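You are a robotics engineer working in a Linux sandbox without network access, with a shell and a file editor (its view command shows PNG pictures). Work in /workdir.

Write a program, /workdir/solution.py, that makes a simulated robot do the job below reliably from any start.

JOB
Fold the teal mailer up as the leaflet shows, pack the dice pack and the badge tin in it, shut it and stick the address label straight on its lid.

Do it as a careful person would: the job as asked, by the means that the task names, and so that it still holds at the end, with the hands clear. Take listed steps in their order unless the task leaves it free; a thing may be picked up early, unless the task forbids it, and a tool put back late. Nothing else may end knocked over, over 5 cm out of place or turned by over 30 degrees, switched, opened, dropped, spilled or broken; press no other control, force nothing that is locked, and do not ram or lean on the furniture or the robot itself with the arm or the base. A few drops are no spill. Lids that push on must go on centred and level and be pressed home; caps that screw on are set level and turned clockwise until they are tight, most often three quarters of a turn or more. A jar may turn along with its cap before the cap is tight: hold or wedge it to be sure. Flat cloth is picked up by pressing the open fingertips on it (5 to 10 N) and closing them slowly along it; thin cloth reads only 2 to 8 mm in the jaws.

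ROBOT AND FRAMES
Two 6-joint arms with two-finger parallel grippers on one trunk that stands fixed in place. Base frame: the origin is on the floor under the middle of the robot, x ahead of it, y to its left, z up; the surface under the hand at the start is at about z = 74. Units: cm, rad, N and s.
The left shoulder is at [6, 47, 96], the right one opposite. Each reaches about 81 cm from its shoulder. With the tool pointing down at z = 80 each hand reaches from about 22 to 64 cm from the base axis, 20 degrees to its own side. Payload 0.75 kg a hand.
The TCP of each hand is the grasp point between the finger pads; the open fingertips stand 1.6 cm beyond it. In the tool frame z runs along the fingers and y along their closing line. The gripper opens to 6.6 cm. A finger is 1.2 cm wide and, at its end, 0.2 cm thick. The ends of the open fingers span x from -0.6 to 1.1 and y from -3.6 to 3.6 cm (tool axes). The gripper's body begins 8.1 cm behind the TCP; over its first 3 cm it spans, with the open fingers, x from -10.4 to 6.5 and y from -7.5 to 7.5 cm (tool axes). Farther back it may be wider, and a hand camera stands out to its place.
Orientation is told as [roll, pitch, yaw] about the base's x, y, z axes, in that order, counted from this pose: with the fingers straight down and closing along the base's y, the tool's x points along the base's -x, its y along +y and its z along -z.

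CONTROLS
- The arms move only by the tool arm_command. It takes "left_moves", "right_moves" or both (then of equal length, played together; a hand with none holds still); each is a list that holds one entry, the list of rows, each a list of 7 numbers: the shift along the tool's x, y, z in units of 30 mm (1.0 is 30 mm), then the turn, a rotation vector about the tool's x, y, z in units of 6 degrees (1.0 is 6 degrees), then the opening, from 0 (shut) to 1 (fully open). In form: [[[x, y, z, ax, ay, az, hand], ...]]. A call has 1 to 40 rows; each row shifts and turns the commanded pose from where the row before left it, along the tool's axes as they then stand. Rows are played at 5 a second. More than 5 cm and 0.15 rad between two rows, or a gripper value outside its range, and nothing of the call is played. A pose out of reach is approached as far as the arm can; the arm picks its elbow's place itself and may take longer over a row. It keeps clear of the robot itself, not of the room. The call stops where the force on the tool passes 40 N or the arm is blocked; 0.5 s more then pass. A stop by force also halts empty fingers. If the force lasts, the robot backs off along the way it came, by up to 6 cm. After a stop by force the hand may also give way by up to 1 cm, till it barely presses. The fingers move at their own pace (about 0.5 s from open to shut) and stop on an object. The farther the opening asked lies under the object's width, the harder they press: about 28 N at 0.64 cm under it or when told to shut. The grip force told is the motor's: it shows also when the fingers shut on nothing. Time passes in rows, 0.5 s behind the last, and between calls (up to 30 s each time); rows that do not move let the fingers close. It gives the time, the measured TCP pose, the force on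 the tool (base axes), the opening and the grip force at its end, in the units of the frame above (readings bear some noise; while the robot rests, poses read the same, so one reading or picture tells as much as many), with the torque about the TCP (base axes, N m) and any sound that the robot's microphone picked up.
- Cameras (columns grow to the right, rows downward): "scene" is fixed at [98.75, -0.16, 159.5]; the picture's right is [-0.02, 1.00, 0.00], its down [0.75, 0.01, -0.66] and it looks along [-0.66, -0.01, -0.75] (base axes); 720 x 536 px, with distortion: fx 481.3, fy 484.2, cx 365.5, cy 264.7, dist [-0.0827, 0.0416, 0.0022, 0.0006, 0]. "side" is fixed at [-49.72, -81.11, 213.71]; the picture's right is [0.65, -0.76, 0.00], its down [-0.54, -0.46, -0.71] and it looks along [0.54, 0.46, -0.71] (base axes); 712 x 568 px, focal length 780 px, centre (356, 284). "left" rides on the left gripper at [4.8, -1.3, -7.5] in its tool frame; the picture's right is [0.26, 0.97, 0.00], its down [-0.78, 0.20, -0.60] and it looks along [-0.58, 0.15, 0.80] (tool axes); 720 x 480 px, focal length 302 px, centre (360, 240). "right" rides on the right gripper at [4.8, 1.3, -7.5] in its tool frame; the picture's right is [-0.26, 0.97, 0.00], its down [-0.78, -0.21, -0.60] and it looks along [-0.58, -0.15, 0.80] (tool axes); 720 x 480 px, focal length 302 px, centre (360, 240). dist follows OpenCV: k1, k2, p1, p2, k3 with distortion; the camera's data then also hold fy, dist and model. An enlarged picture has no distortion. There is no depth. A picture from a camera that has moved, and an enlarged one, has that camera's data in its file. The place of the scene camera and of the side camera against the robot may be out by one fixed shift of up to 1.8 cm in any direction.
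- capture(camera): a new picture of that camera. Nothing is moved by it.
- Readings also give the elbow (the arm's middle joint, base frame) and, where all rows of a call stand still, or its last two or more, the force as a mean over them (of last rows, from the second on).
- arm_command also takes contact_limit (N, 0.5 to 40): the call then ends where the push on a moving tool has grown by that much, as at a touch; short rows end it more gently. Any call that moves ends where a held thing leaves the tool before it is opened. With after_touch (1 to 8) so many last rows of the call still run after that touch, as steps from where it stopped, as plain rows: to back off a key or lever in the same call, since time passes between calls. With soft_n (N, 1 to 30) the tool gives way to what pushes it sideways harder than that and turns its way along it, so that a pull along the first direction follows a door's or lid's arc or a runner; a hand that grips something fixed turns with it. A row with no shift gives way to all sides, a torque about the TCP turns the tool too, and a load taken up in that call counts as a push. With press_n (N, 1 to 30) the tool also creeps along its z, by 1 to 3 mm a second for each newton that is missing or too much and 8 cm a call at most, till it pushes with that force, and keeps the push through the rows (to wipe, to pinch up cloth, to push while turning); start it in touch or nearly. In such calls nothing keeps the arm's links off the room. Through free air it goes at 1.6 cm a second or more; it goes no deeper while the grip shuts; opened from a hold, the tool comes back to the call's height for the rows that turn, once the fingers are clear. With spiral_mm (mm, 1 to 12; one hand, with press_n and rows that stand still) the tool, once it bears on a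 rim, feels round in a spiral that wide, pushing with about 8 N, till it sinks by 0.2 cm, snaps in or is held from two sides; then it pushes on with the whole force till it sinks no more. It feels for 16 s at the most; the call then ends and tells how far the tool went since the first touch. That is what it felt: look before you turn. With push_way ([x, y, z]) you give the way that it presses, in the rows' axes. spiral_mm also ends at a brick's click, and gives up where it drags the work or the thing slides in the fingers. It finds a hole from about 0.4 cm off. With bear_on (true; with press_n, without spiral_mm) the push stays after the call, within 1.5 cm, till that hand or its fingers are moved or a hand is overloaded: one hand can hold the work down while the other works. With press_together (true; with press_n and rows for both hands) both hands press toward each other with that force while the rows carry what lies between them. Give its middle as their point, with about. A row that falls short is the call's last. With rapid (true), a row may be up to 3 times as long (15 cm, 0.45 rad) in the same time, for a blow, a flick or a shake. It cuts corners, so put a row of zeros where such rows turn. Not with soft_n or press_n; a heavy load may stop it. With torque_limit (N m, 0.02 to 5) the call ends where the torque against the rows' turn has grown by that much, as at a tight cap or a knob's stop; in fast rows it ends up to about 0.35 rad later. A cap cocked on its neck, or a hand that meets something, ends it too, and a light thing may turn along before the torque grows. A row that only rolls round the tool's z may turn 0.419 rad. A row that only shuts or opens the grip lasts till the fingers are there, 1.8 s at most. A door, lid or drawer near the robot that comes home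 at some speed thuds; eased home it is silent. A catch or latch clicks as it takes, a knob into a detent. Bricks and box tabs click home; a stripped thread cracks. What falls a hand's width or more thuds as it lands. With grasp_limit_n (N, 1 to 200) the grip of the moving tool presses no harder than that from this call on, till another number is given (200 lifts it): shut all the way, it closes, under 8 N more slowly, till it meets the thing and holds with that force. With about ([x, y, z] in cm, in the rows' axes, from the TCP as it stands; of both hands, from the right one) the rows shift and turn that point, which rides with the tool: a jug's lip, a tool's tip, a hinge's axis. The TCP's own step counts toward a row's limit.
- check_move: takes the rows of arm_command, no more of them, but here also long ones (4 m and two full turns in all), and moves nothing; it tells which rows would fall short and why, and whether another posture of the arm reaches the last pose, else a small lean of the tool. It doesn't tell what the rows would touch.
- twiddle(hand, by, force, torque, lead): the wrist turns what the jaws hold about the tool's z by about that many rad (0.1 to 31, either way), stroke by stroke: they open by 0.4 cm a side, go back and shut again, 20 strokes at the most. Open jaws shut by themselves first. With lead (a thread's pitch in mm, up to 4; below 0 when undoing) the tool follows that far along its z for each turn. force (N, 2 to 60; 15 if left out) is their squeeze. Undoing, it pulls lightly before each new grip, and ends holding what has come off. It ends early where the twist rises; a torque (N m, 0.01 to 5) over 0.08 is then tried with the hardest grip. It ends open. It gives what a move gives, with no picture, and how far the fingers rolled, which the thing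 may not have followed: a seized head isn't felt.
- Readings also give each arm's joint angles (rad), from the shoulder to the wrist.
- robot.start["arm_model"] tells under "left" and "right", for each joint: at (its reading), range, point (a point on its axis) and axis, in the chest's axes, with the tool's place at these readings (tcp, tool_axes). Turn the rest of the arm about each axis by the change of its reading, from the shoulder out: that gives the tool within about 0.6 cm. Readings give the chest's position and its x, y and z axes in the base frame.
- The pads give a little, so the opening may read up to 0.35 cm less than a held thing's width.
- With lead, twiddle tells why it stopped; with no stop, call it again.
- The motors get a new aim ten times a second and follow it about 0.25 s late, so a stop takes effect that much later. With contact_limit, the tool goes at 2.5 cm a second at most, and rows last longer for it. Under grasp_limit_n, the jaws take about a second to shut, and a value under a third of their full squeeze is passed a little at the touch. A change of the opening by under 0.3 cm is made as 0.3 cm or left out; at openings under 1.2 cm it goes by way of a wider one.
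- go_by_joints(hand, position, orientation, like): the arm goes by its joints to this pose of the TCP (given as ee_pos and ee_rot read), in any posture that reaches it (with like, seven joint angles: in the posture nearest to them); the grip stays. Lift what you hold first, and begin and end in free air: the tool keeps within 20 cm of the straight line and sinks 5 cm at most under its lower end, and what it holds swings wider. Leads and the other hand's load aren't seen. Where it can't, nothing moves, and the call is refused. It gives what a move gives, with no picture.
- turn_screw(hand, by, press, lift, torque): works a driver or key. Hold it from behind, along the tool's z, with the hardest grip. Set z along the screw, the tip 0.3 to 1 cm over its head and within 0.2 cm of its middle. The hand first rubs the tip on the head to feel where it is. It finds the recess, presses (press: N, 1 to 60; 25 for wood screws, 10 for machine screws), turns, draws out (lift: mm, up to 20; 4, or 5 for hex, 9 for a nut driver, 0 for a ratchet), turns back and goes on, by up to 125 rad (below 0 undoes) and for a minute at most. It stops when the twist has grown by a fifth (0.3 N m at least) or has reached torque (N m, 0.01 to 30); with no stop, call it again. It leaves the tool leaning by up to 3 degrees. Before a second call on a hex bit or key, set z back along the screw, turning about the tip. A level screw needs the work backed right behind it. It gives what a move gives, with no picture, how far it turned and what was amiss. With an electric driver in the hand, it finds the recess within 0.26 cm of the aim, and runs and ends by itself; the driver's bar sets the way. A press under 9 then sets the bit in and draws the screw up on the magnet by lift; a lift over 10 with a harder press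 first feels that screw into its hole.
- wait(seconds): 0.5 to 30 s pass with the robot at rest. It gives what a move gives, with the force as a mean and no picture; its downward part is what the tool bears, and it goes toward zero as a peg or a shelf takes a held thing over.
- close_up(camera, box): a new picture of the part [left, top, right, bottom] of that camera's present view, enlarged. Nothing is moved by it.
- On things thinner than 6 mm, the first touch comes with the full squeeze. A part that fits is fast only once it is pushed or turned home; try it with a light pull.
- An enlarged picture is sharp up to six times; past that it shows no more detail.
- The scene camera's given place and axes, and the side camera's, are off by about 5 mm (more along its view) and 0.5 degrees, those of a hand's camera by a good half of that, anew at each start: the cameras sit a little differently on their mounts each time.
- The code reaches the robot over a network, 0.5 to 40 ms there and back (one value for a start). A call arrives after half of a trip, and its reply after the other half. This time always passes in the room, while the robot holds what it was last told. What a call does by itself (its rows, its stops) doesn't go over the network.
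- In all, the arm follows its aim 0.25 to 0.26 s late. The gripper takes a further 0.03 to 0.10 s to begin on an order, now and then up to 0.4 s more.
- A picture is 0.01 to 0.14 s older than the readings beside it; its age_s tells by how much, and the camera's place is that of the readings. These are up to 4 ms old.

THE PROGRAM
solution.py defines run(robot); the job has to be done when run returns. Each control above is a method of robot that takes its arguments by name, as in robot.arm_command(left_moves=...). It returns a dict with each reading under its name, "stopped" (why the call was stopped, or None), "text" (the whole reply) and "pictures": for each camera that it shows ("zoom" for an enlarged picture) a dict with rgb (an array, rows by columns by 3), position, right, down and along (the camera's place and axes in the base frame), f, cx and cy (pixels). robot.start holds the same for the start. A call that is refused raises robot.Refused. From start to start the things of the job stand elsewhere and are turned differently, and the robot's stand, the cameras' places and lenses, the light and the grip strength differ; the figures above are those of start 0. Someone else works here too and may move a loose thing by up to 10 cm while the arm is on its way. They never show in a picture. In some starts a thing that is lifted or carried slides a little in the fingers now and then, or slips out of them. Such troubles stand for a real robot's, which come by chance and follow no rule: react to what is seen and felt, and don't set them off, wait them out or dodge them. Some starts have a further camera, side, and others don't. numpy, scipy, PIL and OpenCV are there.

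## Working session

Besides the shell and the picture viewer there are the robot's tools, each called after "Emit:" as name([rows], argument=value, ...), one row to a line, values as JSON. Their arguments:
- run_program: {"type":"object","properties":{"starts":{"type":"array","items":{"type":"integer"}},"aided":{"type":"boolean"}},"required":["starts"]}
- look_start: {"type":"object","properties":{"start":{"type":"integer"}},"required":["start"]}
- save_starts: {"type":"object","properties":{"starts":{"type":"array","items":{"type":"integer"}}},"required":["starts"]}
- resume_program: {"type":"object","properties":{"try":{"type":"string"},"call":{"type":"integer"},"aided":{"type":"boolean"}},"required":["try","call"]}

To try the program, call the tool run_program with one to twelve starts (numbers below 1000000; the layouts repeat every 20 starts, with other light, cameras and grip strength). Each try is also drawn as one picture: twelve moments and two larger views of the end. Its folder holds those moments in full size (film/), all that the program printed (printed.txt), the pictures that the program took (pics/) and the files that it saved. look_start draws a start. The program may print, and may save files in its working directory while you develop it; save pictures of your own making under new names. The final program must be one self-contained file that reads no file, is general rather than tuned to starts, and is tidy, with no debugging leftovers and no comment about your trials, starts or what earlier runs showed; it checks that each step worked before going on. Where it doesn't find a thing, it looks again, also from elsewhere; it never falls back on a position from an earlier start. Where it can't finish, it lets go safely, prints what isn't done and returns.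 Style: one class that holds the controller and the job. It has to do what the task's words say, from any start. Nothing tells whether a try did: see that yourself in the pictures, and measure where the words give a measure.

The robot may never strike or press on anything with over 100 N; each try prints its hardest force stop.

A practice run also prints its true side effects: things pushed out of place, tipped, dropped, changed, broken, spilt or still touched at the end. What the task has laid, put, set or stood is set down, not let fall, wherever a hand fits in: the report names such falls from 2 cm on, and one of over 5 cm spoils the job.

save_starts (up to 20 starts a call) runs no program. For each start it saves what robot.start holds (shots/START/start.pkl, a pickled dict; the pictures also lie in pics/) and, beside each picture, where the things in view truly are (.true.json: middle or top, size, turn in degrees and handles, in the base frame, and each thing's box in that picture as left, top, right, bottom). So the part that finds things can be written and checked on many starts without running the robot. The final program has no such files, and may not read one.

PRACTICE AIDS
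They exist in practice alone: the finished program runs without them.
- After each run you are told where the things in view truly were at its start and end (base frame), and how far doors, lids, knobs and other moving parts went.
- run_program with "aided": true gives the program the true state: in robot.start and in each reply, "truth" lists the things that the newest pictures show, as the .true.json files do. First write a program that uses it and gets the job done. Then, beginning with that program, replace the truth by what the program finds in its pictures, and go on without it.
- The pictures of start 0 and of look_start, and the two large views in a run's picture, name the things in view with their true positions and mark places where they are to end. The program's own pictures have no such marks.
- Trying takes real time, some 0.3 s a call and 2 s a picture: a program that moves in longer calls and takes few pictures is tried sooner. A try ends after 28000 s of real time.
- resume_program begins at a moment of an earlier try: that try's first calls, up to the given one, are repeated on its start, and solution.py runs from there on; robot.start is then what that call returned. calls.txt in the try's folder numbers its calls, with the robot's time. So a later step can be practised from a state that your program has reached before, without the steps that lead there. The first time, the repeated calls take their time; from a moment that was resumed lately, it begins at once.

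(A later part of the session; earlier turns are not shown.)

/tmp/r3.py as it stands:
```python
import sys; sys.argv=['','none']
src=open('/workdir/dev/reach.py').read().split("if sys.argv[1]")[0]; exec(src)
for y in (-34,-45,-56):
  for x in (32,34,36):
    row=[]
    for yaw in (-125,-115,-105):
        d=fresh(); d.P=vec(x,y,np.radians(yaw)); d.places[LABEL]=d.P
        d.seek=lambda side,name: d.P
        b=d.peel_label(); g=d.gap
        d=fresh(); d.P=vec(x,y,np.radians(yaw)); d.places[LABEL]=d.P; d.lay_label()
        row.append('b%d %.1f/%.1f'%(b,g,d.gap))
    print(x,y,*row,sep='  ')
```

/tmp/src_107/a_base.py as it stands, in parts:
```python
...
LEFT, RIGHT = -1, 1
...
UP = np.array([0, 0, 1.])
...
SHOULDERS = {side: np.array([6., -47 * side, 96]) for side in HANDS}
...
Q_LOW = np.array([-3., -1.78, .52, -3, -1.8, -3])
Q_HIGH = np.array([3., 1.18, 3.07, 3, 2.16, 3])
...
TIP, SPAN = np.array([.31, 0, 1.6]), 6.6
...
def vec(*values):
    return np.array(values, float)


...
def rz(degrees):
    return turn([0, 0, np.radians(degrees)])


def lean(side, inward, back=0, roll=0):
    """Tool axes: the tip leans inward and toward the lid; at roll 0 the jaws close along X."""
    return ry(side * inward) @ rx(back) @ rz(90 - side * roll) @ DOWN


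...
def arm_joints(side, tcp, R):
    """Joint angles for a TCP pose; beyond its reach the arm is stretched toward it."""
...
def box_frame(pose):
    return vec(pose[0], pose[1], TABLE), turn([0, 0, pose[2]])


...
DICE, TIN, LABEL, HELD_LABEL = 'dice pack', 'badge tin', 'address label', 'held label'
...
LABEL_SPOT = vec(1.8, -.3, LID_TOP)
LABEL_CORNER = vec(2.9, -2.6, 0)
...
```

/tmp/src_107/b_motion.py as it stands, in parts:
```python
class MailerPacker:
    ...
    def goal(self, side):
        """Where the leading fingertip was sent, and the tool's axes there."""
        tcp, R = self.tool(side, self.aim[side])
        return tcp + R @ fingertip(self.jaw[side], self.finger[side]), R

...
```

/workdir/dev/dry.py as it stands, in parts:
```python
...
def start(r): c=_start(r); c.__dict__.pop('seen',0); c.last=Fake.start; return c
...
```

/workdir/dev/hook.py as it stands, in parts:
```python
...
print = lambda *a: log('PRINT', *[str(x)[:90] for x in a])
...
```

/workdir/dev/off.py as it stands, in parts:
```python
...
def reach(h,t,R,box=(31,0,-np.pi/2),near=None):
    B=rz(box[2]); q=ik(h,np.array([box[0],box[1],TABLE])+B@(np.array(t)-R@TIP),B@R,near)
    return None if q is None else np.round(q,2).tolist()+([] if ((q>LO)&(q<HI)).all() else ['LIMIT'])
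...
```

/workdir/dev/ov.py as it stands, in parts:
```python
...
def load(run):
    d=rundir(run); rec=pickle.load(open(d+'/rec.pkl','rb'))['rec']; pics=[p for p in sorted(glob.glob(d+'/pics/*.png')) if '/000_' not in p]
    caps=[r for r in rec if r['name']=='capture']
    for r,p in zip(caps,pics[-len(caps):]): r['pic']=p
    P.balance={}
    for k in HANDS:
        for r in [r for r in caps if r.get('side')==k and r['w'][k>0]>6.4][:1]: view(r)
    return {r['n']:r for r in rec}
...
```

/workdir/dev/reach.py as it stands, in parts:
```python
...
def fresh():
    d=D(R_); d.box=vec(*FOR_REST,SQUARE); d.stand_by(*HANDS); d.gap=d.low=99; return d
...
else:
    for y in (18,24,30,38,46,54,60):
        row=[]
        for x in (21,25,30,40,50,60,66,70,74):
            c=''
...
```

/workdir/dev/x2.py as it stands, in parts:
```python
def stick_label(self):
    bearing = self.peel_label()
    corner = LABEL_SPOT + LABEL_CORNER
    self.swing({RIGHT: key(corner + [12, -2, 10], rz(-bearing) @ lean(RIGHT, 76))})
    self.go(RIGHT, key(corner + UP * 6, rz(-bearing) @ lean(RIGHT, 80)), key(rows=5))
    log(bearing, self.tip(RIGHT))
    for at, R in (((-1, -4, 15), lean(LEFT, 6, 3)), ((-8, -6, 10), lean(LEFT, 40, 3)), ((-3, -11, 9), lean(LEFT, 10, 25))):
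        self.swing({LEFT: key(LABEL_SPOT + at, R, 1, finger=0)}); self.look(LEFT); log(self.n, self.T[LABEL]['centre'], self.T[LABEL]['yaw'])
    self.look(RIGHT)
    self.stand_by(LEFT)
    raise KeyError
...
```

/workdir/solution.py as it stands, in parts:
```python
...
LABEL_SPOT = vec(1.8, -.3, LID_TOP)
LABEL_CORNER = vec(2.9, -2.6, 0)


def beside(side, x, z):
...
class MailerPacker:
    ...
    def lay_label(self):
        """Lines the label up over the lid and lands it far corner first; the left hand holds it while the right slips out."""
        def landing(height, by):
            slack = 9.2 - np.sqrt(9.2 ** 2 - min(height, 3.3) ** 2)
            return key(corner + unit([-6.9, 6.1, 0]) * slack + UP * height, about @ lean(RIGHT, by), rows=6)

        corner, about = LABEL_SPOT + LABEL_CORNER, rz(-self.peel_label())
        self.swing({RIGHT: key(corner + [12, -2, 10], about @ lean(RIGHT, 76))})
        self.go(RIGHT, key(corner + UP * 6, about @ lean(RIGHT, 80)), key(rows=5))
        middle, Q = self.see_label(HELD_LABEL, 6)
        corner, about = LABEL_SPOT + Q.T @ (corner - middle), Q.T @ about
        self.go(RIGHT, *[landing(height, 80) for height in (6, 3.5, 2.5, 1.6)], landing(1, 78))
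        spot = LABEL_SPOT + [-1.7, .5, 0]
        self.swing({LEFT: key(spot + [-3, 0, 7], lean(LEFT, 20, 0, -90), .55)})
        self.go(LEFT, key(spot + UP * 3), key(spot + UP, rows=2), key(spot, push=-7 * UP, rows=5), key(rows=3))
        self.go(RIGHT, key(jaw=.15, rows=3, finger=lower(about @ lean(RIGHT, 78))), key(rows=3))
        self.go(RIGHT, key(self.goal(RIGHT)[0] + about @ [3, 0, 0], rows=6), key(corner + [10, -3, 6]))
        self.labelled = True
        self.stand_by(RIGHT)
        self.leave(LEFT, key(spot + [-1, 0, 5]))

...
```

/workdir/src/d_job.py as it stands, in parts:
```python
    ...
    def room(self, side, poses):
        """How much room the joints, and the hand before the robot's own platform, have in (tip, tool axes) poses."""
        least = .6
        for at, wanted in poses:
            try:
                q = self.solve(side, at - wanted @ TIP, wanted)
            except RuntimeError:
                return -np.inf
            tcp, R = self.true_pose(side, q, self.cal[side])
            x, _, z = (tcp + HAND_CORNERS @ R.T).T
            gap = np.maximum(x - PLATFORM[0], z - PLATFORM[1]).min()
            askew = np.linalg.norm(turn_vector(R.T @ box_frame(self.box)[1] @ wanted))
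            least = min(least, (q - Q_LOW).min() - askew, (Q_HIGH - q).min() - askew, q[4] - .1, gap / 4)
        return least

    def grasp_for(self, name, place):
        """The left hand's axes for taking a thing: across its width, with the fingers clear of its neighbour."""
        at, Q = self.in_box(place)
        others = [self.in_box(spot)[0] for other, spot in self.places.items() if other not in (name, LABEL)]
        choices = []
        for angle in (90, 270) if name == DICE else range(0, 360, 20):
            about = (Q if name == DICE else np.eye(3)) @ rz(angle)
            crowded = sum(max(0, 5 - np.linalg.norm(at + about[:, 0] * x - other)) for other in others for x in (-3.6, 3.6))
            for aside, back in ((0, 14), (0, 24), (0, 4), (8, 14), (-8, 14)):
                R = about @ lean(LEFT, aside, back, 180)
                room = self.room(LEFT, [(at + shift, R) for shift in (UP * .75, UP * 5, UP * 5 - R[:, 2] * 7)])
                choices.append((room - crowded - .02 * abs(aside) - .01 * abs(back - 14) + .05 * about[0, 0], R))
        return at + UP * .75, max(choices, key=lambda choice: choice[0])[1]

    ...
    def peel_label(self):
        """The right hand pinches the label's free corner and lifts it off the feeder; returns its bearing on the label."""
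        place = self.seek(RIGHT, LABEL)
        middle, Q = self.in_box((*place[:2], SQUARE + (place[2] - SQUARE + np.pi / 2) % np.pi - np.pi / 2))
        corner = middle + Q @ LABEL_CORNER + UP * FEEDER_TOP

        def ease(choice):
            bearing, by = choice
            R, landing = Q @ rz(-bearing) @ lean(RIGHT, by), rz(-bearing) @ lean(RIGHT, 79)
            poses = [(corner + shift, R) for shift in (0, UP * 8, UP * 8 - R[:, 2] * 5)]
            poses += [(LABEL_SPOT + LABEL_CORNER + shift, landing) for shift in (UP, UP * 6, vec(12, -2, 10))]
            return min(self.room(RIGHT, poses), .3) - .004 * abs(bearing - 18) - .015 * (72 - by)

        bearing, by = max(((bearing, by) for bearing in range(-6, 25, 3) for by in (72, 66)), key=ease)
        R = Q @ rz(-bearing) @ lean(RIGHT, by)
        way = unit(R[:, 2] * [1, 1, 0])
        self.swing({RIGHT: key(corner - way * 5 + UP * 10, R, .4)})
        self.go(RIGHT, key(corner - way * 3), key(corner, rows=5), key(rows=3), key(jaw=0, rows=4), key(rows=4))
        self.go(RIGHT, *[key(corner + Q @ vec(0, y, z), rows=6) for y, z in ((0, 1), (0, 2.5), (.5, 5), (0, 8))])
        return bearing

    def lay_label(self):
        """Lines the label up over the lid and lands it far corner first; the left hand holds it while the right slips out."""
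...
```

```bash
cd /workdir && python3 - <<'E'
import sys; sys.path.insert(0,'dev'); from sub import *
sub("for bearing in range(-6, 25, 3) for by in (72, 66))","for bearing in range(-6, 25, 3) for by in (72, 66, 60))")
sub('''        """The left hand's axes for taking a thing: across its width, with the fingers clear of its neighbour."""''','''        """The left hand's axes for taking a thing: across its width if it can, with the fingers clear of its neighbour."""''')
sub('''        for angle in (90, 270) if name == DICE else range(0, 360, 20):
''','''        for angle in range(0, 360, 90 if name == DICE else 20):
''')
sub('''for x in (-3.6, 3.6))
''','''for x in (-3.6, 3.6))
            crowded += .7 * (name == DICE and angle % 180 == 0)
''')
E
sed -i 's/crowded/awkward/g' src/d_job.py; grep -n "awkward" src/d_job.py
sed -i "s/b=d.peel_label(); g=d.gap/b=d.peel_label(); g=np.degrees(np.arccos(-d.goal(RIGHT)[1][2,2]))/" /tmp/r3.py; python3 /tmp/r3.py; sed -i 's/for y in (18,24,30,38,46,54,60)/for y in (18,30,46,60)/; s/for x in (21,25,30,40,50,60,66,70,74)/for x in (18,21,25,45,66,70,74)/' dev/reach.py; python3 dev/reach.py things
```

```text
495:            awkward = sum(max(0, 5 - np.linalg.norm(at + about[:, 0] * x - other)) for other in others for x in (-3.6, 3.6))
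496:            awkward += .7 * (name == DICE and angle % 180 == 0)
500:                choices.append((room - awkward - .02 * abs(aside) - .01 * abs(back - 14) + .05 * about[0, 0], R))
32  -34  b-6 72.0/-1.2  b-6 72.0/0.4  b9 72.0/0.0
34  -34  b-6 72.0/0.6  b0 72.0/1.4  b12 72.0/1.4
36  -34  b-6 72.0/2.4  b6 72.0/2.3  b15 72.0/2.8
32  -45  b-6 72.0/-1.2  b-6 72.0/0.4  b9 72.0/0.0
34  -45  b9 72.0/-0.9  b15 72.0/-0.3  b15 72.0/1.0
36  -45  b12 72.0/0.6  b15 72.0/1.4  b15 72.0/2.8
32  -56  b-6 72.0/-1.2  b-6 72.0/0.4  b9 72.0/0.0
34  -56  b9 72.0/-0.9  b15 72.0/-0.3  b15 72.0/1.0
36  -56  b15 72.0/0.4  b15 72.0/1.4  b15 72.0/2.8
18 ..ggg ..g.g ..... ..... ..... ..... ?????
30 ..ggg ..g.g ..... ..... ..... ..... .....
46 ..ggg ..g.g ..... ..... ..... ..... .....
60 ..ggg ..g.g ..... ..... ..... ..... .....
```

```bash
cd /workdir && python3 - <<'E'
import sys; sys.path.insert(0,'dev'); from sub import *
sub("for by in (72, 66, 60))","for by in (72, 66))")
sub("q[4] - .1, gap / 4)","q[4] - .1, gap / 4, gap - .6)")
E
cat > /tmp/r3.py <<'E'
import sys; sys.argv=['','none']
src=open('/workdir/dev/reach.py').read().split("if sys.argv[1]")[0]; exec(src)
for y in (-34,-45,-56):
  for x in (33,34,36):
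    row=[]
    for yaw in (-125,-115,-105):
        d=fresh(); d.P=vec(x,y,np.radians(yaw)); d.places[LABEL]=d.P
        d.seek=lambda side,name: d.P
        try:
            b=d.peel_label(); R=d.goal(RIGHT)[1]; g=np.degrees(np.arccos(-R[2,2])); az=np.degrees(np.arctan2(R[1,2],-R[0,2]))+yaw+90
            d=fresh(); d.P=vec(x,y,np.radians(yaw)); d.places[LABEL]=d.P; d.lay_label()
            row.append('b%d(%d) by%.0f gap %.1f'%(b,az,g,d.gap))
        except RuntimeError as e: row.append(str(e))
    print(x,y,*row,sep='   ')
E
python3 /tmp/r3.py
```

```text
33   -34   b-6(-6) by72 gap -0.2   b0(0) by72 gap 0.4   b9(9) by72 gap 0.9
34   -34   b-6(-6) by72 gap 0.6   b0(0) by72 gap 1.4   b12(12) by72 gap 1.4
36   -34   b-6(-6) by72 gap 2.4   b6(5) by72 gap 2.3   b15(15) by72 gap 2.8
33   -45   b-6(-5) by72 gap -0.2   b6(5) by72 gap -0.3   b15(14) by72 gap 0.2
34   -45   b9(9) by72 gap -0.9   b15(14) by72 gap -0.3   b15(15) by72 gap 1.0
36   -45   b12(12) by72 gap 0.6   b15(14) by72 gap 1.4   b15(14) by72 gap 2.8
33   -56   b-6(-5) by72 gap -0.2   b6(6) by72 gap -0.3   b15(15) by72 gap 0.2
34   -56   b9(9) by72 gap -0.9   b15(14) by72 gap -0.3   b15(15) by72 gap 1.0
36   -56   b15(15) by72 gap 0.4   b15(14) by72 gap 1.4   b15(15) by72 gap 2.8
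```

```bash
cd /workdir && python3 - <<'E'
import sys; sys.path.insert(0,'dev'); from sub import *
sub("for shift in (0, UP * 8, UP * 8 - R[:, 2] * 5)]","for shift in (0, R[:, 2] * (-3, -3, 0), UP * 8, UP * 8 - R[:, 2] * 5)]")
sub("q[4] - .1, gap / 4, gap - .6)","q[4] - .1, gap / 4)")
E
python3 /tmp/r3.py
```

```text
33   -34   b-6(-6) by72 gap -0.2   b-6(-6) by72 gap 1.4   b6(5) by72 gap 1.4
34   -34   b-6(-6) by72 gap 0.6   b0(0) by72 gap 1.4   b12(12) by72 gap 1.4
36   -34   b-6(-6) by72 gap 2.4   b6(5) by72 gap 2.3   b15(15) by72 gap 2.8
33   -45   b-6(-5) by72 gap -0.2   b-6(-6) by72 gap 1.4   b6(6) by72 gap 1.4
34   -45   b-6(-6) by72 gap 0.6   b3(3) by72 gap 0.9   b15(15) by72 gap 1.0
36   -45   b9(9) by72 gap 0.8   b15(14) by72 gap 1.4   b15(14) by72 gap 2.8
33   -56   b-6(-5) by72 gap -0.2   b-6(-6) by72 gap 1.4   b6(6) by72 gap 1.4
34   -56   b-6(-6) by72 gap 0.6   b3(2) by72 gap 0.9   b15(15) by72 gap 1.0
36   -56   b9(9) by72 gap 0.8   b15(14) by72 gap 1.4   b15(15) by72 gap 2.8
```

```bash
cd /workdir && python3 - <<'E'
import sys; sys.path.insert(0,'dev'); from sub import *
sub("for bearing in range(-6, 25, 3)","for bearing in range(-6, 40, 3)")
E
sed -i 's/for y in (-34,-45,-56)/for y in (-34,-46,-58)/; s/for x in (33,34,36)/for x in (35,46,55,59,61)/; s/for yaw in (-125,-115,-105)/for yaw in (-120,-90,-70,-55)/' /tmp/r3.py; python3 /tmp/r3.py | cut -c1-200; dev/mk
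```

```text
35   -34   b-3(-3) by72 gap 2.0   b15(14) by72 gap 3.9   b15(14) by72 gap 3.9   b15(14) by72 gap 3.9
46   -34   b15(14) by72 gap 3.9   b15(15) by72 gap 3.9   b15(15) by72 gap 3.9   b18(18) by72 gap 3.6
55   -34   b15(15) by72 gap 3.9   b15(15) by72 gap 3.9   b18(18) by72 gap 3.6   b24(24) by72 gap 3.4
59   -34   b15(15) by72 gap 3.9   b15(15) by72 gap 3.9   b21(21) by72 gap 3.6   b27(27) by72 gap 3.1
61   -34   b15(15) by72 gap 3.9   b15(15) by72 gap 3.9   b21(21) by72 gap 3.6   b33(33) by72 gap 3.3
35   -46   b3(3) by72 gap 1.1   b15(15) by72 gap 3.9   b15(15) by72 gap 3.9   b18(18) by72 gap 3.6
46   -46   b15(14) by72 gap 3.9   b15(15) by72 gap 3.9   b15(15) by72 gap 3.9   b21(20) by72 gap 3.6
55   -46   b15(15) by72 gap 3.9   b15(15) by72 gap 3.9   b21(20) by72 gap 3.6   b33(32) by72 gap 3.3
59   -46   b15(15) by72 gap 3.9   b18(18) by72 gap 3.6   b24(24) by72 gap 3.4   b36(37) by71 gap 3.4
61   -46   b15(14) by72 gap 3.9   b18(18) by72 gap 3.6   b27(26) by72 gap 3.1   b39(42) by70 gap 3.5
35   -58   b3(3) by72 gap 1.1   b15(15) by72 gap 3.9   b21(21) by72 gap 3.6   b24(24) by71 gap 3.4
46   -58   b15(15) by72 gap 3.9   b15(15) by72 gap 3.9   b21(21) by72 gap 3.6   b33(33) by72 gap 3.3
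55   -58   b15(15) by72 gap 3.9   b21(21) by72 gap 3.6   b33(32) by72 gap 3.3   b39(46) by71 gap 3.5
59   -58   b15(15) by72 gap 3.9   b24(24) by72 gap 3.4   b36(37) by71 gap 3.4   b39(55) by64 gap 3.5
61   -58   b15(15) by72 gap 3.9   b24(24) by72 gap 3.4   b39(42) by70 gap 3.5   the right hand cannot reach [69.1 27.8 18. ]
```

```bash
cd /workdir && dev/mk 14 14 107_start69 && sed -i 's/for bearing in range(-6, 40, 3)/for bearing in (36,)/' solution.py; grep -n "^== 14" runs/107_start69/log.txt runs/107_start64/log.txt
```

```text
107_start69 call 352
runs/107_start69/log.txt:58:== 14 sticking the label on @352 t=988 cpu=100
runs/107_start64/log.txt:60:== 14 sticking the label on @358 t=974 cpu=96
```

Emit:
resume_program(try="107_start69", call=352, aided=true)

```text
start 69: the program ran to its end; ended at 1157 s after 90 calls; force stops 0; side effects: parcel label is still touched; picture: runs/108_start69/film.png
truly, at the start (base frame, cm): teal mailer middle [26.7, 5.5, 74.1], turned -69.0 degrees; dice pack middle [58.9, 33.6, 74.9], turned 150.0 degrees; teal mailer inside top [27.1, 5.6, 74.3], turned -69.0 degrees; badge tin middle [47.9, 32.9, 74.8], turned -176.0 degrees; address label middle [58.4, -42.9, 81.5], turned -69.0 degrees; teal mailer left lid wing middle [38.4, 21.1, 74.1], turned to 0.0 degrees (shut 90.0, open 0.0); teal mailer left back ear middle [30.2, 19.0, 74.1], turned to 0.0 degrees (shut 90.0, open 0.0); teal mailer lid middle [42.1, 11.5, 74.1], turned to -0.0 degrees (shut 90.0, open 0.0); teal mailer back wall middle [34.5, 8.5, 74.1], turned to -0.0 degrees (shut 90.0, open 0.0); teal mailer right inner wall middle [33.5, -12.1, 74.1], turned to 0.0 degrees (shut 90.0, open 0.0); teal mailer right wall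 top middle [32.3, -9.1, 74.1], turned to 0.0 degrees (shut 90.0, open 0.0); teal mailer left outer wall middle [22.2, 16.9, 74.1], turned to -0.0 degrees (shut 90.0, open 0.0); teal mailer right outer wall middle [31.2, -6.0, 74.1], turned to -0.0 degrees (shut 90.0, open 0.0); teal mailer tuck flap middle [49.4, 14.3, 74.1], turned to -0.0 degrees (shut 90.0, open 0.0); teal mailer left wall top middle [21.0, 20.0, 74.1], turned to 0.0 degrees (shut 90.0, open 0.0); teal mailer left inner wall middle [19.9, 23.0, 74.1], turned to 0.0 degrees (shut 90.0, open 0.0)
truly, at the end (base frame, cm): teal mailer middle [37.8, 2.3, 74.1], turned -93.0 degrees; dice pack middle [37.3, 5.4, 75.2], turned 177.0 degrees; teal mailer inside top [38.2, 2.3, 74.3], turned -93.0 degrees; badge tin middle [37.5, -0.9, 75.1], turned 143.0 degrees; address label middle [31.4, -29.8, 94.9], turned 10.0 degrees; teal mailer left wall top middle [38.3, 11.3, 80.0], turned to 92.7 degrees (shut 90.0, open 0.0); teal mailer left outer wall middle [38.3, 11.6, 77.1], turned to 89.5 degrees (shut 90.0, open 0.0); teal mailer left lid wing middle [38.3, 10.1, 77.7], turned to 100.0 degrees (shut 90.0, open 0.0); teal mailer left inner wall middle [38.3, 10.9, 77.1], turned to 86.6 degrees (shut 90.0, open 0.0); teal mailer right wall top middle [37.4, -6.7, 80.0], turned to 93.5 degrees (shut 90.0, open 0.0); teal mailer left back ear middle [41.2, 11.1, 76.9], turned to 89.5 degrees (shut 90.0, open 0.0); teal mailer right outer wall middle [37.4, -7.1, 77.1], turned to 89.5 degrees (shut 90.0, open 0.0); teal mailer right front ear middle [34.3, -6.6, 77.0], turned to 89.5 degrees (shut 90.0, open 0.0); teal mailer right inner wall middle [37.4, -6.4, 77.1], turned to 85.8 degrees (shut 90.0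, open 0.0); teal mailer right lid wing middle [37.5, -5.6, 77.7], turned to 99.6 degrees (shut 90.0, open 0.0); teal mailer right back ear middle [40.4, -6.9, 76.9], turned to 89.5 degrees (shut 90.0, open 0.0)
truly, parts that move: teal mailer left lid wing turns from 90 (shut) to 0 (open) degrees: 0 at the start, -5.5 to 172 on the way, 100 at the end; teal mailer left back ear turns from 90 (shut) to 0 (open) degrees: 0 at the start, -75.7 to 155.3 on the way, 89.5 at the end; teal mailer lid turns from 90 (shut) to 0 (open) degrees: -0 at the start, -7.2 to 91.5 on the way, 91.5 at the end; teal mailer back wall turns from 90 (shut) to 0 (open) degrees: -0 at the start, -0.1 to 161.9 on the way, 91 at the end; teal mailer right inner wall turns from 90 (shut) to 0 (open) degrees: 0 at the start, 0 to 110.1 on the way, 85.8 at the end; teal mailer right wall top turns from 90 (shut) to 0 (open) degrees: 0 at the start, -0.6 to 99.1 on the way, 93.5 at the end; teal mailer left outer wall turns from 90 (shut) to 0 (open) degrees: -0 at the start, -0 to 90.5 on the way, 89.5 at the end; teal mailer right outer wall turns from 90 (shut) to 0 (open) degrees: -0 at the start, -3.3 to 90.4 on the way, 89.5 at the end
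```

```bash
cd /workdir && dev/l | cut -c1-160; dev/mk 14 14 107_start70; sed -i 's/for bearing in range(-6, 40, 3)/for bearing in (-6,)/' solution.py
```

```text
/workdir/runs/108_start69
== 14 sticking the label on @352 t=988 cpu=0
354   label met 0.94 [-0.1 -0.1 -0.4]
356   label met 0.99 [0.0 0 -0.2]
363   label met 0.67 [36.9 0.8 277.7]
363 label off [-0.3 -0.6] 10.3 true [-0.1 -0.7 4.5 12.0]
PRINT Trying again: the right hand cannot reach [ 5.4 -3.4 12.4]
374 stick_label [0 0.1 0.1] 404 85 20 |
376   label met 0.31 [7.3 24.2 82.0]
378   label met 0.15 [5.2 25.1 60.4]
380   label met 0.63 [7.7 38.6 66.4]
382   label met 0.48 [24.9 -9.2 -17.2]
384   label met 0.27 [8.3 11.4 70.7]
386   label met 0.27 [11.7 34.6 -73.5]
388   label met 0.44 [23.9 29.1 -76.9]
390   label met 0.29 [-2.8 30.3 14.7]
392   label met 0.42 [-7.5 -24.5 71.5]
394   label met 0.34 [12.7 -33.9 -52.3]
PRINT Trying again: the address label is not to be seen
405 stick_label [0.0 0 0.0] 412 87 23 | rlw 105/100
407   label met 0.29 [7.1 21.5 80.1]
409   label met 0.36 [34.6 -8.2 -44.9]
411   label met 0.31 [5.0 10.9 11.0]
413   label met 0.66 [8.9 38.8 40.4]
415   label met 0.55 [6.9 5.3 41.8]
417   label met 0.35 [-4.7 42.5 -46.6]
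419   label met 0.15 [28.3 -46.6 54.6]
421   label met 0.48 [39.9 -84.6 89.6]
423   label met 0.41 [-8.3 -25.4 24.6]
425   label met 0.47 [21.9 -57.6 -69.2]
PRINT Trying again: the address label is not to be seen
436 stick_label [0.0 0.1 0.0] 412 86 23 |
PRINT Not done: sticking the label on (the card does not stay as it should).
END 442 t 1157.2
107_start70 call 389
```

```bash
cd /workdir && grep -h "label off" runs/107*/log.txt runs/098*/log.txt runs/086*/log.txt | awk 'NR%2==1' | cut -c1-70; cat > /tmp/r4.py <<'E'
import sys; sys.argv=['','none']
src=open('/workdir/dev/reach.py').read().split("if sys.argv[1]")[0]; exec(src)
for bx in (37.2,41):
 for b in (-15,15,25,35,45,55):
  row=[]
  for by,h in ((80,6),(80,1),(72,6),(72,1),(65,6)):
    d=fresh(); d.box[0]=bx; R=rz(-b)@lean(RIGHT,by); o,B=box_frame(d.box); at=LABEL_SPOT+LABEL_CORNER+UP*h
    q=arm_joints(RIGHT,o+B@(at-R@TIP),B@R); m=np.minimum(q-Q_LOW,Q_HIGH-q); row.append('j%d %.2f'%(m.argmin(),m.min()))
  print(bx,b,*row,sep='  ')
E
python3 /tmp/r4.py
```

```text
369 label off [0 -0.2] 0.5 true [0.0 -0.5 4.4 2.0]
390 label off [0 -0.1] -0.7 true [-0.1 0 -0.1 0.0]
371 label off [0.1 0.2] -0.5 true [-0.1 0.1 -0.1 0.0]
363 label off [-0.1 0.0] 0.2 true [0.0 -0.3 4.4 1.0]
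384 label off [0 0.2] 0.0 true [-0.1 -0.2 -0.1 0.0]
373 label off [0.0 0.3] 0.1 true [-0.2 0.5 -0.1 1.0]
362 label off [0.5 -0.1] -1.1 true [0.3 -0.1 4.7 0.0]
383 label off [-0.1 0.2] 0.1 true [-0.3 0.3 -0.1 0.0]
375 label off [0.1 0.5] -0.7 true [0.0 0.2 -0.1 0.0]
404 label off [0.1 -0.1] 0.1 true [0.2 -0.3 4.3 1.0]
425 label off [0.0 0] -0.8 true [0.0 0 -0.1 0.0]
439 label off [-0.1 0.4] -0.7 true [0 0.4 -0.1 0.0]
356 label off [0.2 0.1] 0 true [0.2 0 4.5 1.0]
377 label off [-0.2 0.1] -0.5 true [-0.2 0.2 -0.1 0.0]
393 label off [-0.1 -0.1] -0.7 true [-0.1 0 -0.1 0.0]
377 label off [0.2 -0.2] -0.7 true [0.4 -0.1 4.8 0.0]
398 label off [0.2 -0.1] -1.0 true [0.3 0.2 -0.1 -1.0]
427 label off [-0.1 0.1] -0.2 true [-0.2 0.0 -0.1 0.0]
355 label off [0.2 -0.7] 0 true [0.4 -0.4 4.6 1.0]
376 label off [0.1 0.3] -0.6 true [0 0.7 -0.1 0.0]
365 label off [-0.2 0.0] -0.8 true [-0.2 0.2 -0.1 0.0]
351 label off [0.0 0.1] 0.5 true [0.1 -0.2 4.5 2.0]
372 label off [-0.1 0.0] 0.3 true [-0.1 -0.1 -0.1 0.0]
380 label off [0.2 0.1] -0.2 true [0 0.2 -0.1 0.0]
410 label off [0.0 -0.3] -0.3 true [0.2 -0.2 4.7 1.0]
431 label off [0.1 0.3] -0.3 true [0.1 0.4 -0.1 0.0]
374 label off [0.0 0.2] 0 true [0.0 0.2 -0.1 0.0]
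373 label off [0.2 0] 0.1 true [0.2 0 4.6 1.0]
394 label off [0.1 0.1] -0.2 true [-0.1 0.1 -0.1 0.0]
369 label off [-0.1 0.2] -0.6 true [-0.1 0.4 -0.1 -1.0]
37.2  -15  j1 0.45  j1 0.31  j1 0.52  j1 0.39  j1 0.57
37.2  15  j3 0.43  j3 0.40  j3 0.50  j3 0.45  j3 0.61
37.2  25  j3 0.11  j3 0.10  j3 0.14  j3 0.11  j3 0.20
37.2  35  j3 -0.06  j3 -0.07  j3 -0.05  j3 -0.06  j3 -0.03
37.2  45  j3 0.27  j3 0.24  j3 0.32  j3 0.27  j3 0.40
37.2  55  j1 0.58  j1 0.41  j1 0.66  j1 0.50  j1 0.71
41  -15  j1 0.38  j1 0.25  j1 0.45  j1 0.33  j1 0.50
41  15  j3 0.54  j1 0.39  j1 0.62  j1 0.47  j1 0.68
41  25  j3 0.22  j3 0.20  j3 0.28  j3 0.23  j3 0.36
41  35  j3 -0.11  j3 -0.11  j3 -0.11  j3 -0.11  j3 -0.10
41  45  j3 0.16  j3 0.14  j3 0.21  j3 0.17  j3 0.28
41  55  j3 0.48  j1 0.40  j3 0.57  j1 0.48  j1 0.69
```

```bash
cd /workdir && cat > /tmp/r5.py <<'E'
import sys; sys.argv=['','none']
src=open('/workdir/dev/reach.py').read().split("if sys.argv[1]")[0]; exec(src)
rng=np.random.default_rng(0); P=np.c_[rng.uniform(37,64,3000),rng.uniform(-58,-31,3000),rng.uniform(-125,-55,3000)]
for b,by in ((24,72),(24,66),(27,66),(24,60),(27,60),(24,54),(24,48)):
    out=[]
    for x,y,a in P:
        Q=rz(a); c=vec(x,y,81.5)+Q@(LABEL_CORNER+[0,-4.8,0]); R=Q@rz(-b)@lean(RIGHT,by)
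        out.append(max(np.linalg.norm(c+s-R@TIP-20*R[:,2]-SHOULDERS[RIGHT]) for s in (0,R[:,2]*(-3,-3,0),UP*8)))
    out=np.array(out); print(b,by,[(out>t).mean().round(3) for t in (60,60.6,62,63,64)])
E
python3 /tmp/r5.py; python3 -c "
import pickle;s=pickle.load(open('/workdir/shots/0/start.pkl','rb'));print([j['range'] for j in s['arm_model']['right']['joints']] if 'joints' in s['arm_model']['right'] else s['arm_model']['right'])"
```

```text
24 72 [np.float64(0.026), np.float64(0.022), np.float64(0.014), np.float64(0.012), np.float64(0.008)]
24 66 [np.float64(0.021), np.float64(0.019), np.float64(0.013), np.float64(0.009), np.float64(0.006)]
27 66 [np.float64(0.015), np.float64(0.014), np.float64(0.01), np.float64(0.006), np.float64(0.004)]
24 60 [np.float64(0.016), np.float64(0.014), np.float64(0.01), np.float64(0.007), np.float64(0.004)]
27 60 [np.float64(0.014), np.float64(0.011), np.float64(0.007), np.float64(0.004), np.float64(0.002)]
24 54 [np.float64(0.013), np.float64(0.012), np.float64(0.007), np.float64(0.004), np.float64(0.002)]
24 48 [np.float64(0.01), np.float64(0.008), np.float64(0.005), np.float64(0.002), np.float64(0.002)]
{'at': [0.92572, 0.38083, 0.0, 1.12539, 0.00035, 1.65178, 0.92153], 'range': [[-3.05433, 3.05433], [-1.81514, 1.22173], [0.0, 0.0], [0.03491, 3.10669], [-3.05433, 3.05433], [-1.8326, 2.19911], [-3.05433, 3.05433]], 'point': [[6.0, -47.0, -4.8], [6.0, -47.0, 0.0], [6.0, -47.0, 0.0], [16.03, -33.67, 25.64], [28.03, -17.72, 26.92], [34.03, -9.75, 27.57], [33.92, -9.88, 17.1]], 'axis': [[0.0, 0.0, 1.0], [-0.7991, 0.6012, 0.0], [0.0, 0.0, 0.0], [-0.7991, 0.6012, 0.0], [0.6, 0.7974, 0.0644], [-0.7991, 0.6012, 0.0004], [-0.0102, -0.013, -0.9999]], 'slides': [False, False, False, False, False, False, False], 'tcp': [33.83, -10.01, 7.6], 'tool_axes':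 [[-1.0, -0.0034, 0.0094], [-0.0035, 0.9999, -0.0129], [-0.0094, -0.013, -0.9999]]}
```

```bash
cd /workdir && python3 - <<'E'
import sys; sys.path.insert(0,'dev'); from sub import *
sub("for bearing in range(-6, 40, 3) for by in (72, 66))","for bearing in range(-6, 28, 3) for by in (72, 66, 60))")
sub('''        corner, about = LABEL_SPOT + LABEL_CORNER, rz(-self.peel_label())
''','''        bearing = self.peel_label()
        corner, about = LABEL_SPOT + LABEL_CORNER, rz(-bearing)
''')
sub('''        corner, about = LABEL_SPOT + Q.T @ (corner - middle), Q.T @ about
''','''        spin = rz(-min(np.degrees(np.arctan2(Q[1, 0], Q[0, 0])), WIDEST_BEARING - bearing))
        corner, about = LABEL_SPOT + spin @ (corner - middle), spin @ about
''')
sub('''LABEL_CORNER = vec(2.9, -2.6, 0)
''','''LABEL_CORNER = vec(2.9, -2.6, 0)
WIDEST_BEARING = 31  # Beyond it the forearm that lands the label would have to roll past its stop.
''')
E
sed -i 's/for x in (35,46,55,59,61)/for x in (46,55,59)/; s/for yaw in (-120,-90,-70,-55)/for yaw in (-90,-70,-55)/' /tmp/r3.py; python3 /tmp/r3.py | cut -c1-200
dev/mk 14 14 107_start69 && sed -i 's/for bearing in range(-6, 28, 3) for by in (72, 66, 60)/for bearing in (27,) for by in (60,)/' solution.py
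```

```text
46   -34   b15(15) by72 gap 3.9   b15(15) by72 gap 3.9   b18(18) by72 gap 3.6
55   -34   b15(15) by72 gap 3.9   b18(18) by72 gap 3.6   b24(24) by72 gap 3.4
59   -34   b15(15) by72 gap 3.9   b21(21) by72 gap 3.6   b27(27) by72 gap 3.1
46   -46   b15(15) by72 gap 3.9   b15(15) by72 gap 3.9   b21(20) by72 gap 3.6
55   -46   b15(15) by72 gap 3.9   b21(20) by72 gap 3.6   b27(26) by72 gap 3.1
59   -46   b18(18) by72 gap 3.6   b24(24) by72 gap 3.4   b27(37) by71 gap 3.1
46   -58   b15(15) by72 gap 3.9   b21(21) by72 gap 3.6   b27(32) by69 gap 3.1
55   -58   b21(21) by72 gap 3.6   b27(28) by71 gap 3.1   b27(46) by56 gap 3.1
59   -58   b24(24) by72 gap 3.4   b27(37) by71 gap 3.1   the right hand cannot reach [69.1 25.8 18. ]
107_start69 call 352
```

Emit:
resume_program(try="107_start69", call=352, aided=true)

```text
start 69: the program ran to its end; ended at 1106 s after 38 calls; force stops 0; side effects: none; picture: runs/109_start69/film.png
truly, at the start (base frame, cm): teal mailer middle [26.7, 5.5, 74.1], turned -69.0 degrees; dice pack middle [58.9, 33.6, 74.9], turned 150.0 degrees; teal mailer inside top [27.1, 5.6, 74.3], turned -69.0 degrees; badge tin middle [47.9, 32.9, 74.8], turned -176.0 degrees; address label middle [58.4, -42.9, 81.5], turned -69.0 degrees; teal mailer left lid wing middle [38.4, 21.1, 74.1], turned to 0.0 degrees (shut 90.0, open 0.0); teal mailer left back ear middle [30.2, 19.0, 74.1], turned to 0.0 degrees (shut 90.0, open 0.0); teal mailer lid middle [42.1, 11.5, 74.1], turned to -0.0 degrees (shut 90.0, open 0.0); teal mailer back wall middle [34.5, 8.5, 74.1], turned to -0.0 degrees (shut 90.0, open 0.0); teal mailer right inner wall middle [33.5, -12.1, 74.1], turned to 0.0 degrees (shut 90.0, open 0.0);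 teal mailer right wall top middle [32.3, -9.1, 74.1], turned to 0.0 degrees (shut 90.0, open 0.0); teal mailer left outer wall middle [22.2, 16.9, 74.1], turned to -0.0 degrees (shut 90.0, open 0.0); teal mailer right outer wall middle [31.2, -6.0, 74.1], turned to -0.0 degrees (shut 90.0, open 0.0); teal mailer tuck flap middle [49.4, 14.3, 74.1], turned to -0.0 degrees (shut 90.0, open 0.0); teal mailer left wall top middle [21.0, 20.0, 74.1], turned to 0.0 degrees (shut 90.0, open 0.0); teal mailer left inner wall middle [19.9, 23.0, 74.1], turned to 0.0 degrees (shut 90.0, open 0.0)
truly, at the end (base frame, cm): address label middle [37.6, 0.4, 80.0], turned -93.0 degrees; teal mailer left wall top middle [38.4, 11.1, 80.0], turned to 92.6 degrees (shut 90.0, open 0.0); teal mailer left front ear middle [35.3, 11.2, 77.0], turned to 89.5 degrees (shut 90.0, open 0.0); teal mailer left outer wall middle [38.4, 11.4, 77.1], turned to 89.5 degrees (shut 90.0, open 0.0); teal mailer left inner wall middle [38.3, 10.7, 77.1], turned to 86.7 degrees (shut 90.0, open 0.0); teal mailer left lid wing middle [38.4, 9.9, 77.7], turned to 100.0 degrees (shut 90.0, open 0.0); teal mailer right wall top middle [37.5, -6.9, 80.0], turned to 93.4 degrees (shut 90.0, open 0.0); teal mailer right outer wall middle [37.4, -7.3, 77.1], turned to 89.5 degrees (shut 90.0, open 0.0); teal mailer right inner wall middle [37.5, -6.6, 77.1], turned to 85.9 degrees (shut 90.0, open 0.0); teal mailer right lid wing middle [37.6, -5.8, 77.7], turned to 99.6 degrees (shut 90.0, open 0.0); teal mailer lid middle [38.0, 2.1, 79.8], turned to 91.5 degrees (shut 90.0, open 0.0); teal mailer front wall middle [32.5, 2.3, 77.1], turned to 89.4 degrees (shut 90.0, open 0.0); teal mailer tuck flap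 middle [32.8, 2.3, 77.0], turned to 88.1 degrees (shut 90.0, open 0.0); teal mailer back wall middle [43.3, 1.8, 77.1], turned to 91.0 degrees (shut 90.0, open 0.0); lead plug middle [41.3, 53.6, 74.7], turned -90.0 degrees; motor lead middle [29.1, 57.3, 74.3]
truly, parts that move: teal mailer left lid wing turns from 90 (shut) to 0 (open) degrees: 0 at the start, 0 to 100 on the way, 100 at the end; teal mailer left back ear turns from 90 (shut) to 0 (open) degrees: 0 at the start, 0 to 0 on the way, 0 at the end; teal mailer lid turns from 90 (shut) to 0 (open) degrees: -0 at the start, -0 to 91.5 on the way, 91.5 at the end; teal mailer back wall turns from 90 (shut) to 0 (open) degrees: -0 at the start, -0 to 91.1 on the way, 91 at the end; teal mailer right inner wall turns from 90 (shut) to 0 (open) degrees: 0 at the start, 0 to 85.9 on the way, 85.9 at the end; teal mailer right wall top turns from 90 (shut) to 0 (open) degrees: 0 at the start, 0 to 93.5 on the way, 93.4 at the end; teal mailer left outer wall turns from 90 (shut) to 0 (open) degrees: -0 at the start, -0 to 89.5 on the way, 89.5 at the end; teal mailer right outer wall turns from 90 (shut) to 0 (open) degrees: -0 at the start, -0 to 89.9 on the way, 89.5 at the end
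```

```bash
cd /workdir && dev/l | cut -c1-160; dev/mk 14 14 107_start69; sed -i 's/for bearing in range(-6, 28, 3)/for bearing in (-6,)/' solution.py
```

```text
/workdir/runs/109_start69
== 14 sticking the label on @352 t=988 cpu=0
354   label met 0.94 [0.0 -0.2 -0.4]
356   label met 0.99 [0 0 -0.4]
363   label met 0.75 [37.5 0.3 266.9]
363 label off [0.1 0] -0.4 true [0.2 -0.1 4.6 1.0]
373 leave [0.1 -0.1 0.4] 444 93 32 |
375   label met 0.97 [0.2 -0.2 -0.3]
375 label off [0.1 0.2] -0.8 true [0.0 0.1 -0.1 0.0]
382 leave [0.1 -0.3 0.1] 441 92 33 | rlw 105/100
384   label met 0.96 [0.1 0 -0.3]
384 label off [-0.1 0.1] -0.5 true [0.1 0.2 -0.1 0.0]
PRINT The mailer is folded packed shut and labelled.
END 390 t 1106.2
107_start69 call 352
```

Emit:
resume_program(try="107_start69", call=352, aided=true)

```text
start 69: the program ran to its end; ended at 1071 s after 47 calls; force stops 0; side effects: none; picture: runs/110_start69/film.png
truly, at the start (base frame, cm): teal mailer middle [26.7, 5.5, 74.1], turned -69.0 degrees; dice pack middle [58.9, 33.6, 74.9], turned 150.0 degrees; teal mailer inside top [27.1, 5.6, 74.3], turned -69.0 degrees; badge tin middle [47.9, 32.9, 74.8], turned -176.0 degrees; address label middle [58.4, -42.9, 81.5], turned -69.0 degrees; teal mailer left lid wing middle [38.4, 21.1, 74.1], turned to 0.0 degrees (shut 90.0, open 0.0); teal mailer left back ear middle [30.2, 19.0, 74.1], turned to 0.0 degrees (shut 90.0, open 0.0); teal mailer lid middle [42.1, 11.5, 74.1], turned to -0.0 degrees (shut 90.0, open 0.0); teal mailer back wall middle [34.5, 8.5, 74.1], turned to -0.0 degrees (shut 90.0, open 0.0); teal mailer right inner wall middle [33.5, -12.1, 74.1], turned to 0.0 degrees (shut 90.0, open 0.0); teal mailer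 right wall top middle [32.3, -9.1, 74.1], turned to 0.0 degrees (shut 90.0, open 0.0); teal mailer left outer wall middle [22.2, 16.9, 74.1], turned to -0.0 degrees (shut 90.0, open 0.0); teal mailer right outer wall middle [31.2, -6.0, 74.1], turned to -0.0 degrees (shut 90.0, open 0.0); teal mailer tuck flap middle [49.4, 14.3, 74.1], turned to -0.0 degrees (shut 90.0, open 0.0); teal mailer left wall top middle [21.0, 20.0, 74.1], turned to 0.0 degrees (shut 90.0, open 0.0); teal mailer left inner wall middle [19.9, 23.0, 74.1], turned to 0.0 degrees (shut 90.0, open 0.0)
truly, at the end (base frame, cm): address label middle [58.4, -42.9, 81.5], turned -69.0 degrees; teal mailer left wall top middle [38.3, 11.3, 80.0], turned to 92.7 degrees (shut 90.0, open 0.0); teal mailer left outer wall middle [38.3, 11.6, 77.1], turned to 89.5 degrees (shut 90.0, open 0.0); teal mailer left lid wing middle [38.3, 10.1, 77.7], turned to 100.0 degrees (shut 90.0, open 0.0); teal mailer left inner wall middle [38.3, 10.9, 77.1], turned to 86.6 degrees (shut 90.0, open 0.0); teal mailer right wall top middle [37.4, -6.7, 80.0], turned to 93.5 degrees (shut 90.0, open 0.0); teal mailer right outer wall middle [37.4, -7.1, 77.1], turned to 89.5 degrees (shut 90.0, open 0.0); teal mailer right inner wall middle [37.4, -6.4, 77.1], turned to 85.8 degrees (shut 90.0, open 0.0); teal mailer right lid wing middle [37.5, -5.6, 77.7], turned to 99.6 degrees (shut 90.0, open 0.0); teal mailer lid middle [37.9, 2.3, 79.8], turned to 91.5 degrees (shut 90.0, open 0.0); teal mailer front wall middle [32.4, 2.5, 77.1], turned to 89.3 degrees (shut 90.0, open 0.0); teal mailer tuck flap middle [32.7, 2.5, 77.0], turned to 88.1 degrees (shut 90.0, open 0.0); teal mailer back wall middle [43.2,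 2.0, 77.1], turned to 91.0 degrees (shut 90.0, open 0.0); lead plug middle [41.3, 53.6, 74.7], turned -90.0 degrees; motor lead middle [29.1, 57.3, 74.3]; label feeder middle [62.9, -41.2, 77.7], turned -69.0 degrees
truly, parts that move: teal mailer left lid wing turns from 90 (shut) to 0 (open) degrees: 0 at the start, 0 to 100 on the way, 100 at the end; teal mailer left back ear turns from 90 (shut) to 0 (open) degrees: 0 at the start, 0 to 0 on the way, 0 at the end; teal mailer lid turns from 90 (shut) to 0 (open) degrees: -0 at the start, -0 to 91.5 on the way, 91.5 at the end; teal mailer back wall turns from 90 (shut) to 0 (open) degrees: -0 at the start, -0 to 91 on the way, 91 at the end; teal mailer right inner wall turns from 90 (shut) to 0 (open) degrees: 0 at the start, 0 to 85.8 on the way, 85.8 at the end; teal mailer right wall top turns from 90 (shut) to 0 (open) degrees: 0 at the start, 0 to 93.5 on the way, 93.5 at the end; teal mailer left outer wall turns from 90 (shut) to 0 (open) degrees: -0 at the start, -0 to 89.5 on the way, 89.5 at the end; teal mailer right outer wall turns from 90 (shut) to 0 (open) degrees: -0 at the start, -0 to 89.5 on the way, 89.5 at the end
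```

```bash
cd /workdir && dev/l | cut -c1-160
```

```text
/workdir/runs/110_start69
== 14 sticking the label on @352 t=988 cpu=0
354   label met 0.94 [0.0 -0.2 -0.4]
356   label met 0.99 [0.0 -0.1 -0.4]
PRINT Trying again: the right hand cannot reach [53.5 24.8 18. ]
367 stick_label [0 0 0.0] 442 93 6 |
369   label met 0.99 [-0.1 -0.4 -0.3]
PRINT Trying again: the right hand cannot reach [53.7 25.  18. ]
380 stick_label [0.1 0.0 0.2] 448 94 5 | rlw 105/100
382   label met 0.99 [-0.1 -0.2 -0.3]
PRINT Trying again: the right hand cannot reach [53.6 24.8 18. ]
393 stick_label [0.0 0.0 -0.1] 441 93 4 |
PRINT Not done: sticking the label on (the card does not stay as it should).
END 399 t 1071.2
```

```bash
cd /workdir && dev/mk 14 14 107_start70; sed -i 's/for bearing in range(-6, 28, 3)/for bearing in (-6,)/' solution.py
```

```text
107_start70 call 389
```

Emit:
resume_program(try="107_start70", call=389, aided=true)

```text
start 70: the program ran to its end; ended at 1202 s after 40 calls; force stops 0; side effects: none; picture: runs/111_start70/film.png
truly, at the start (base frame, cm): teal mailer middle [29.0, -1.2, 74.1], turned -55.0 degrees; dice pack middle [65.1, 36.8, 74.9], turned -30.0 degrees; teal mailer inside top [29.4, -1.0, 74.3], turned -55.0 degrees; badge tin middle [55.4, 40.8, 74.8], turned 92.0 degrees; address label middle [34.9, -33.3, 81.5], turned -106.0 degrees; teal mailer right outer wall middle [36.1, -11.3, 74.1], turned to -0.0 degrees (shut 90.0, open 0.0); teal mailer right wall top middle [38.0, -14.0, 74.1], turned to 0.0 degrees (shut 90.0, open 0.0); teal mailer right front ear middle [28.8, -15.2, 74.1], turned to -0.0 degrees (shut 90.0, open 0.0); teal mailer right back ear middle [42.3, -5.8, 74.1], turned to 0.0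 degrees (shut 90.0, open 0.0); teal mailer right inner wall middle [39.8, -16.6, 74.1], turned to 0.0 degrees (shut 90.0, open 0.0); teal mailer front wall middle [22.2, -5.9, 74.1], turned to 0.0 degrees (shut 90.0, open 0.0); teal mailer back wall middle [35.9, 3.6, 74.1], turned to -0.0 degrees (shut 90.0, open 0.0); teal mailer right lid wing middle [48.6, -0.2, 74.1], turned to 0.0 degrees (shut 90.0, open 0.0); teal mailer lid middle [42.6, 8.3, 74.1], turned to -0.0 degrees (shut 90.0, open 0.0); teal mailer left lid wing middle [36.7, 16.8, 74.1], turned to 0.0 degrees (shut 90.0, open 0.0); teal mailer left outer wall middle [22.0, 8.9, 74.1], turned to -0.0 degrees (shut 90.0, open 0.0)
truly, at the end (base frame, cm): teal mailer middle [37.9, 2.5, 74.1], turned -92.0 degrees; dice pack middle [37.3, 5.9, 75.2], turned -1.0 degrees; teal mailer inside top [38.3, 2.5, 74.3], turned -92.0 degrees; badge tin middle [37.7, -0.4, 75.1], turned 132.0 degrees; address label middle [37.5, 0.5, 80.0], turned -92.0 degrees; label feeder middle [39.2, -34.5, 77.7], turned -107.0 degrees; teal mailer left wall top middle [38.2, 11.5, 80.0], turned to 93.1 degrees (shut 90.0, open 0.0); teal mailer left front ear middle [35.1, 11.6, 77.0], turned to 89.5 degrees (shut 90.0, open 0.0); teal mailer left outer wall middle [38.2, 11.8, 77.1], turned to 89.5 degrees (shut 90.0, open 0.0); teal mailer left lid wing middle [38.2, 10.3, 77.7], turned to 99.7 degrees (shut 90.0, open 0.0); teal mailer left inner wall middle [38.2, 11.1, 77.1], turned to 86.2 degrees (shut 90.0, open 0.0); teal mailer right wall top middle [37.7, -6.5, 80.0], turned to 93.1 degrees (shut 90.0, open 0.0); teal mailer left back ear middle [41.1, 11.4, 76.9], turned to 89.5 degrees (shut 90.0, open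 0.0); teal mailer right front ear middle [34.6, -6.5, 77.0], turned to 89.5 degrees (shut 90.0, open 0.0); teal mailer right outer wall middle [37.6, -6.9, 77.1], turned to 89.5 degrees (shut 90.0, open 0.0); teal mailer right inner wall middle [37.7, -6.2, 77.1], turned to 86.2 degrees (shut 90.0, open 0.0)
truly, parts that move: teal mailer right outer wall turns from 90 (shut) to 0 (open) degrees: -0 at the start, -3.6 to 90.5 on the way, 89.5 at the end; teal mailer right wall top turns from 90 (shut) to 0 (open) degrees: 0 at the start, -0.5 to 99 on the way, 93.1 at the end; teal mailer right front ear turns from 90 (shut) to 0 (open) degrees: -0 at the start, -63.1 to 164.4 on the way, 89.5 at the end; teal mailer right back ear turns from 90 (shut) to 0 (open) degrees: 0 at the start, -76.2 to 147.6 on the way, 89.5 at the end; teal mailer right inner wall turns from 90 (shut) to 0 (open) degrees: 0 at the start, 0 to 110 on the way, 86.2 at the end; teal mailer front wall turns from 90 (shut) to 0 (open) degrees: 0 at the start, 0 to 158.3 on the way, 89.4 at the end; teal mailer back wall turns from 90 (shut) to 0 (open) degrees: -0 at the start, -0.1 to 162 on the way, 91 at the end; teal mailer right lid wing turns from 90 (shut) to 0 (open) degrees: 0 at the start, 0 to 172 on the way, 100.1 at the end
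```

```bash
cd /workdir && dev/l | cut -c1-160; dev/mk
```

```text
/workdir/runs/111_start70
== 14 sticking the label on @389 t=1086 cpu=0
391   label met 0.27 [18.3 27.5 -0.4]
393   label met 0.93 [-0.3 -0.1 0.3]
395   label met 0.94 [-0.3 0 0.3]
402   label met 0.89 [37.5 1.1 267.5]
402 label off [-0.6 0.0] -0.7 true [-0.5 -0.3 4.5 0.0]
412 leave [0.0 -0.1 0.7] 455 95 34 | bw 90/91
414   label met 0.97 [0.1 -0.1 -0.5]
414 label off [0.2 0.1] -0.8 true [0.2 0 -0.1 0.0]
421 leave [0 -0.1 0.7] 417 94 31 | llw 106/100
423   label met 0.98 [0.1 -0.1 -0.4]
423 label off [0.2 0.1] -0.8 true [0.2 0 -0.1 0.0]
PRINT The mailer is folded packed shut and labelled.
END 429 t 1201.5
```

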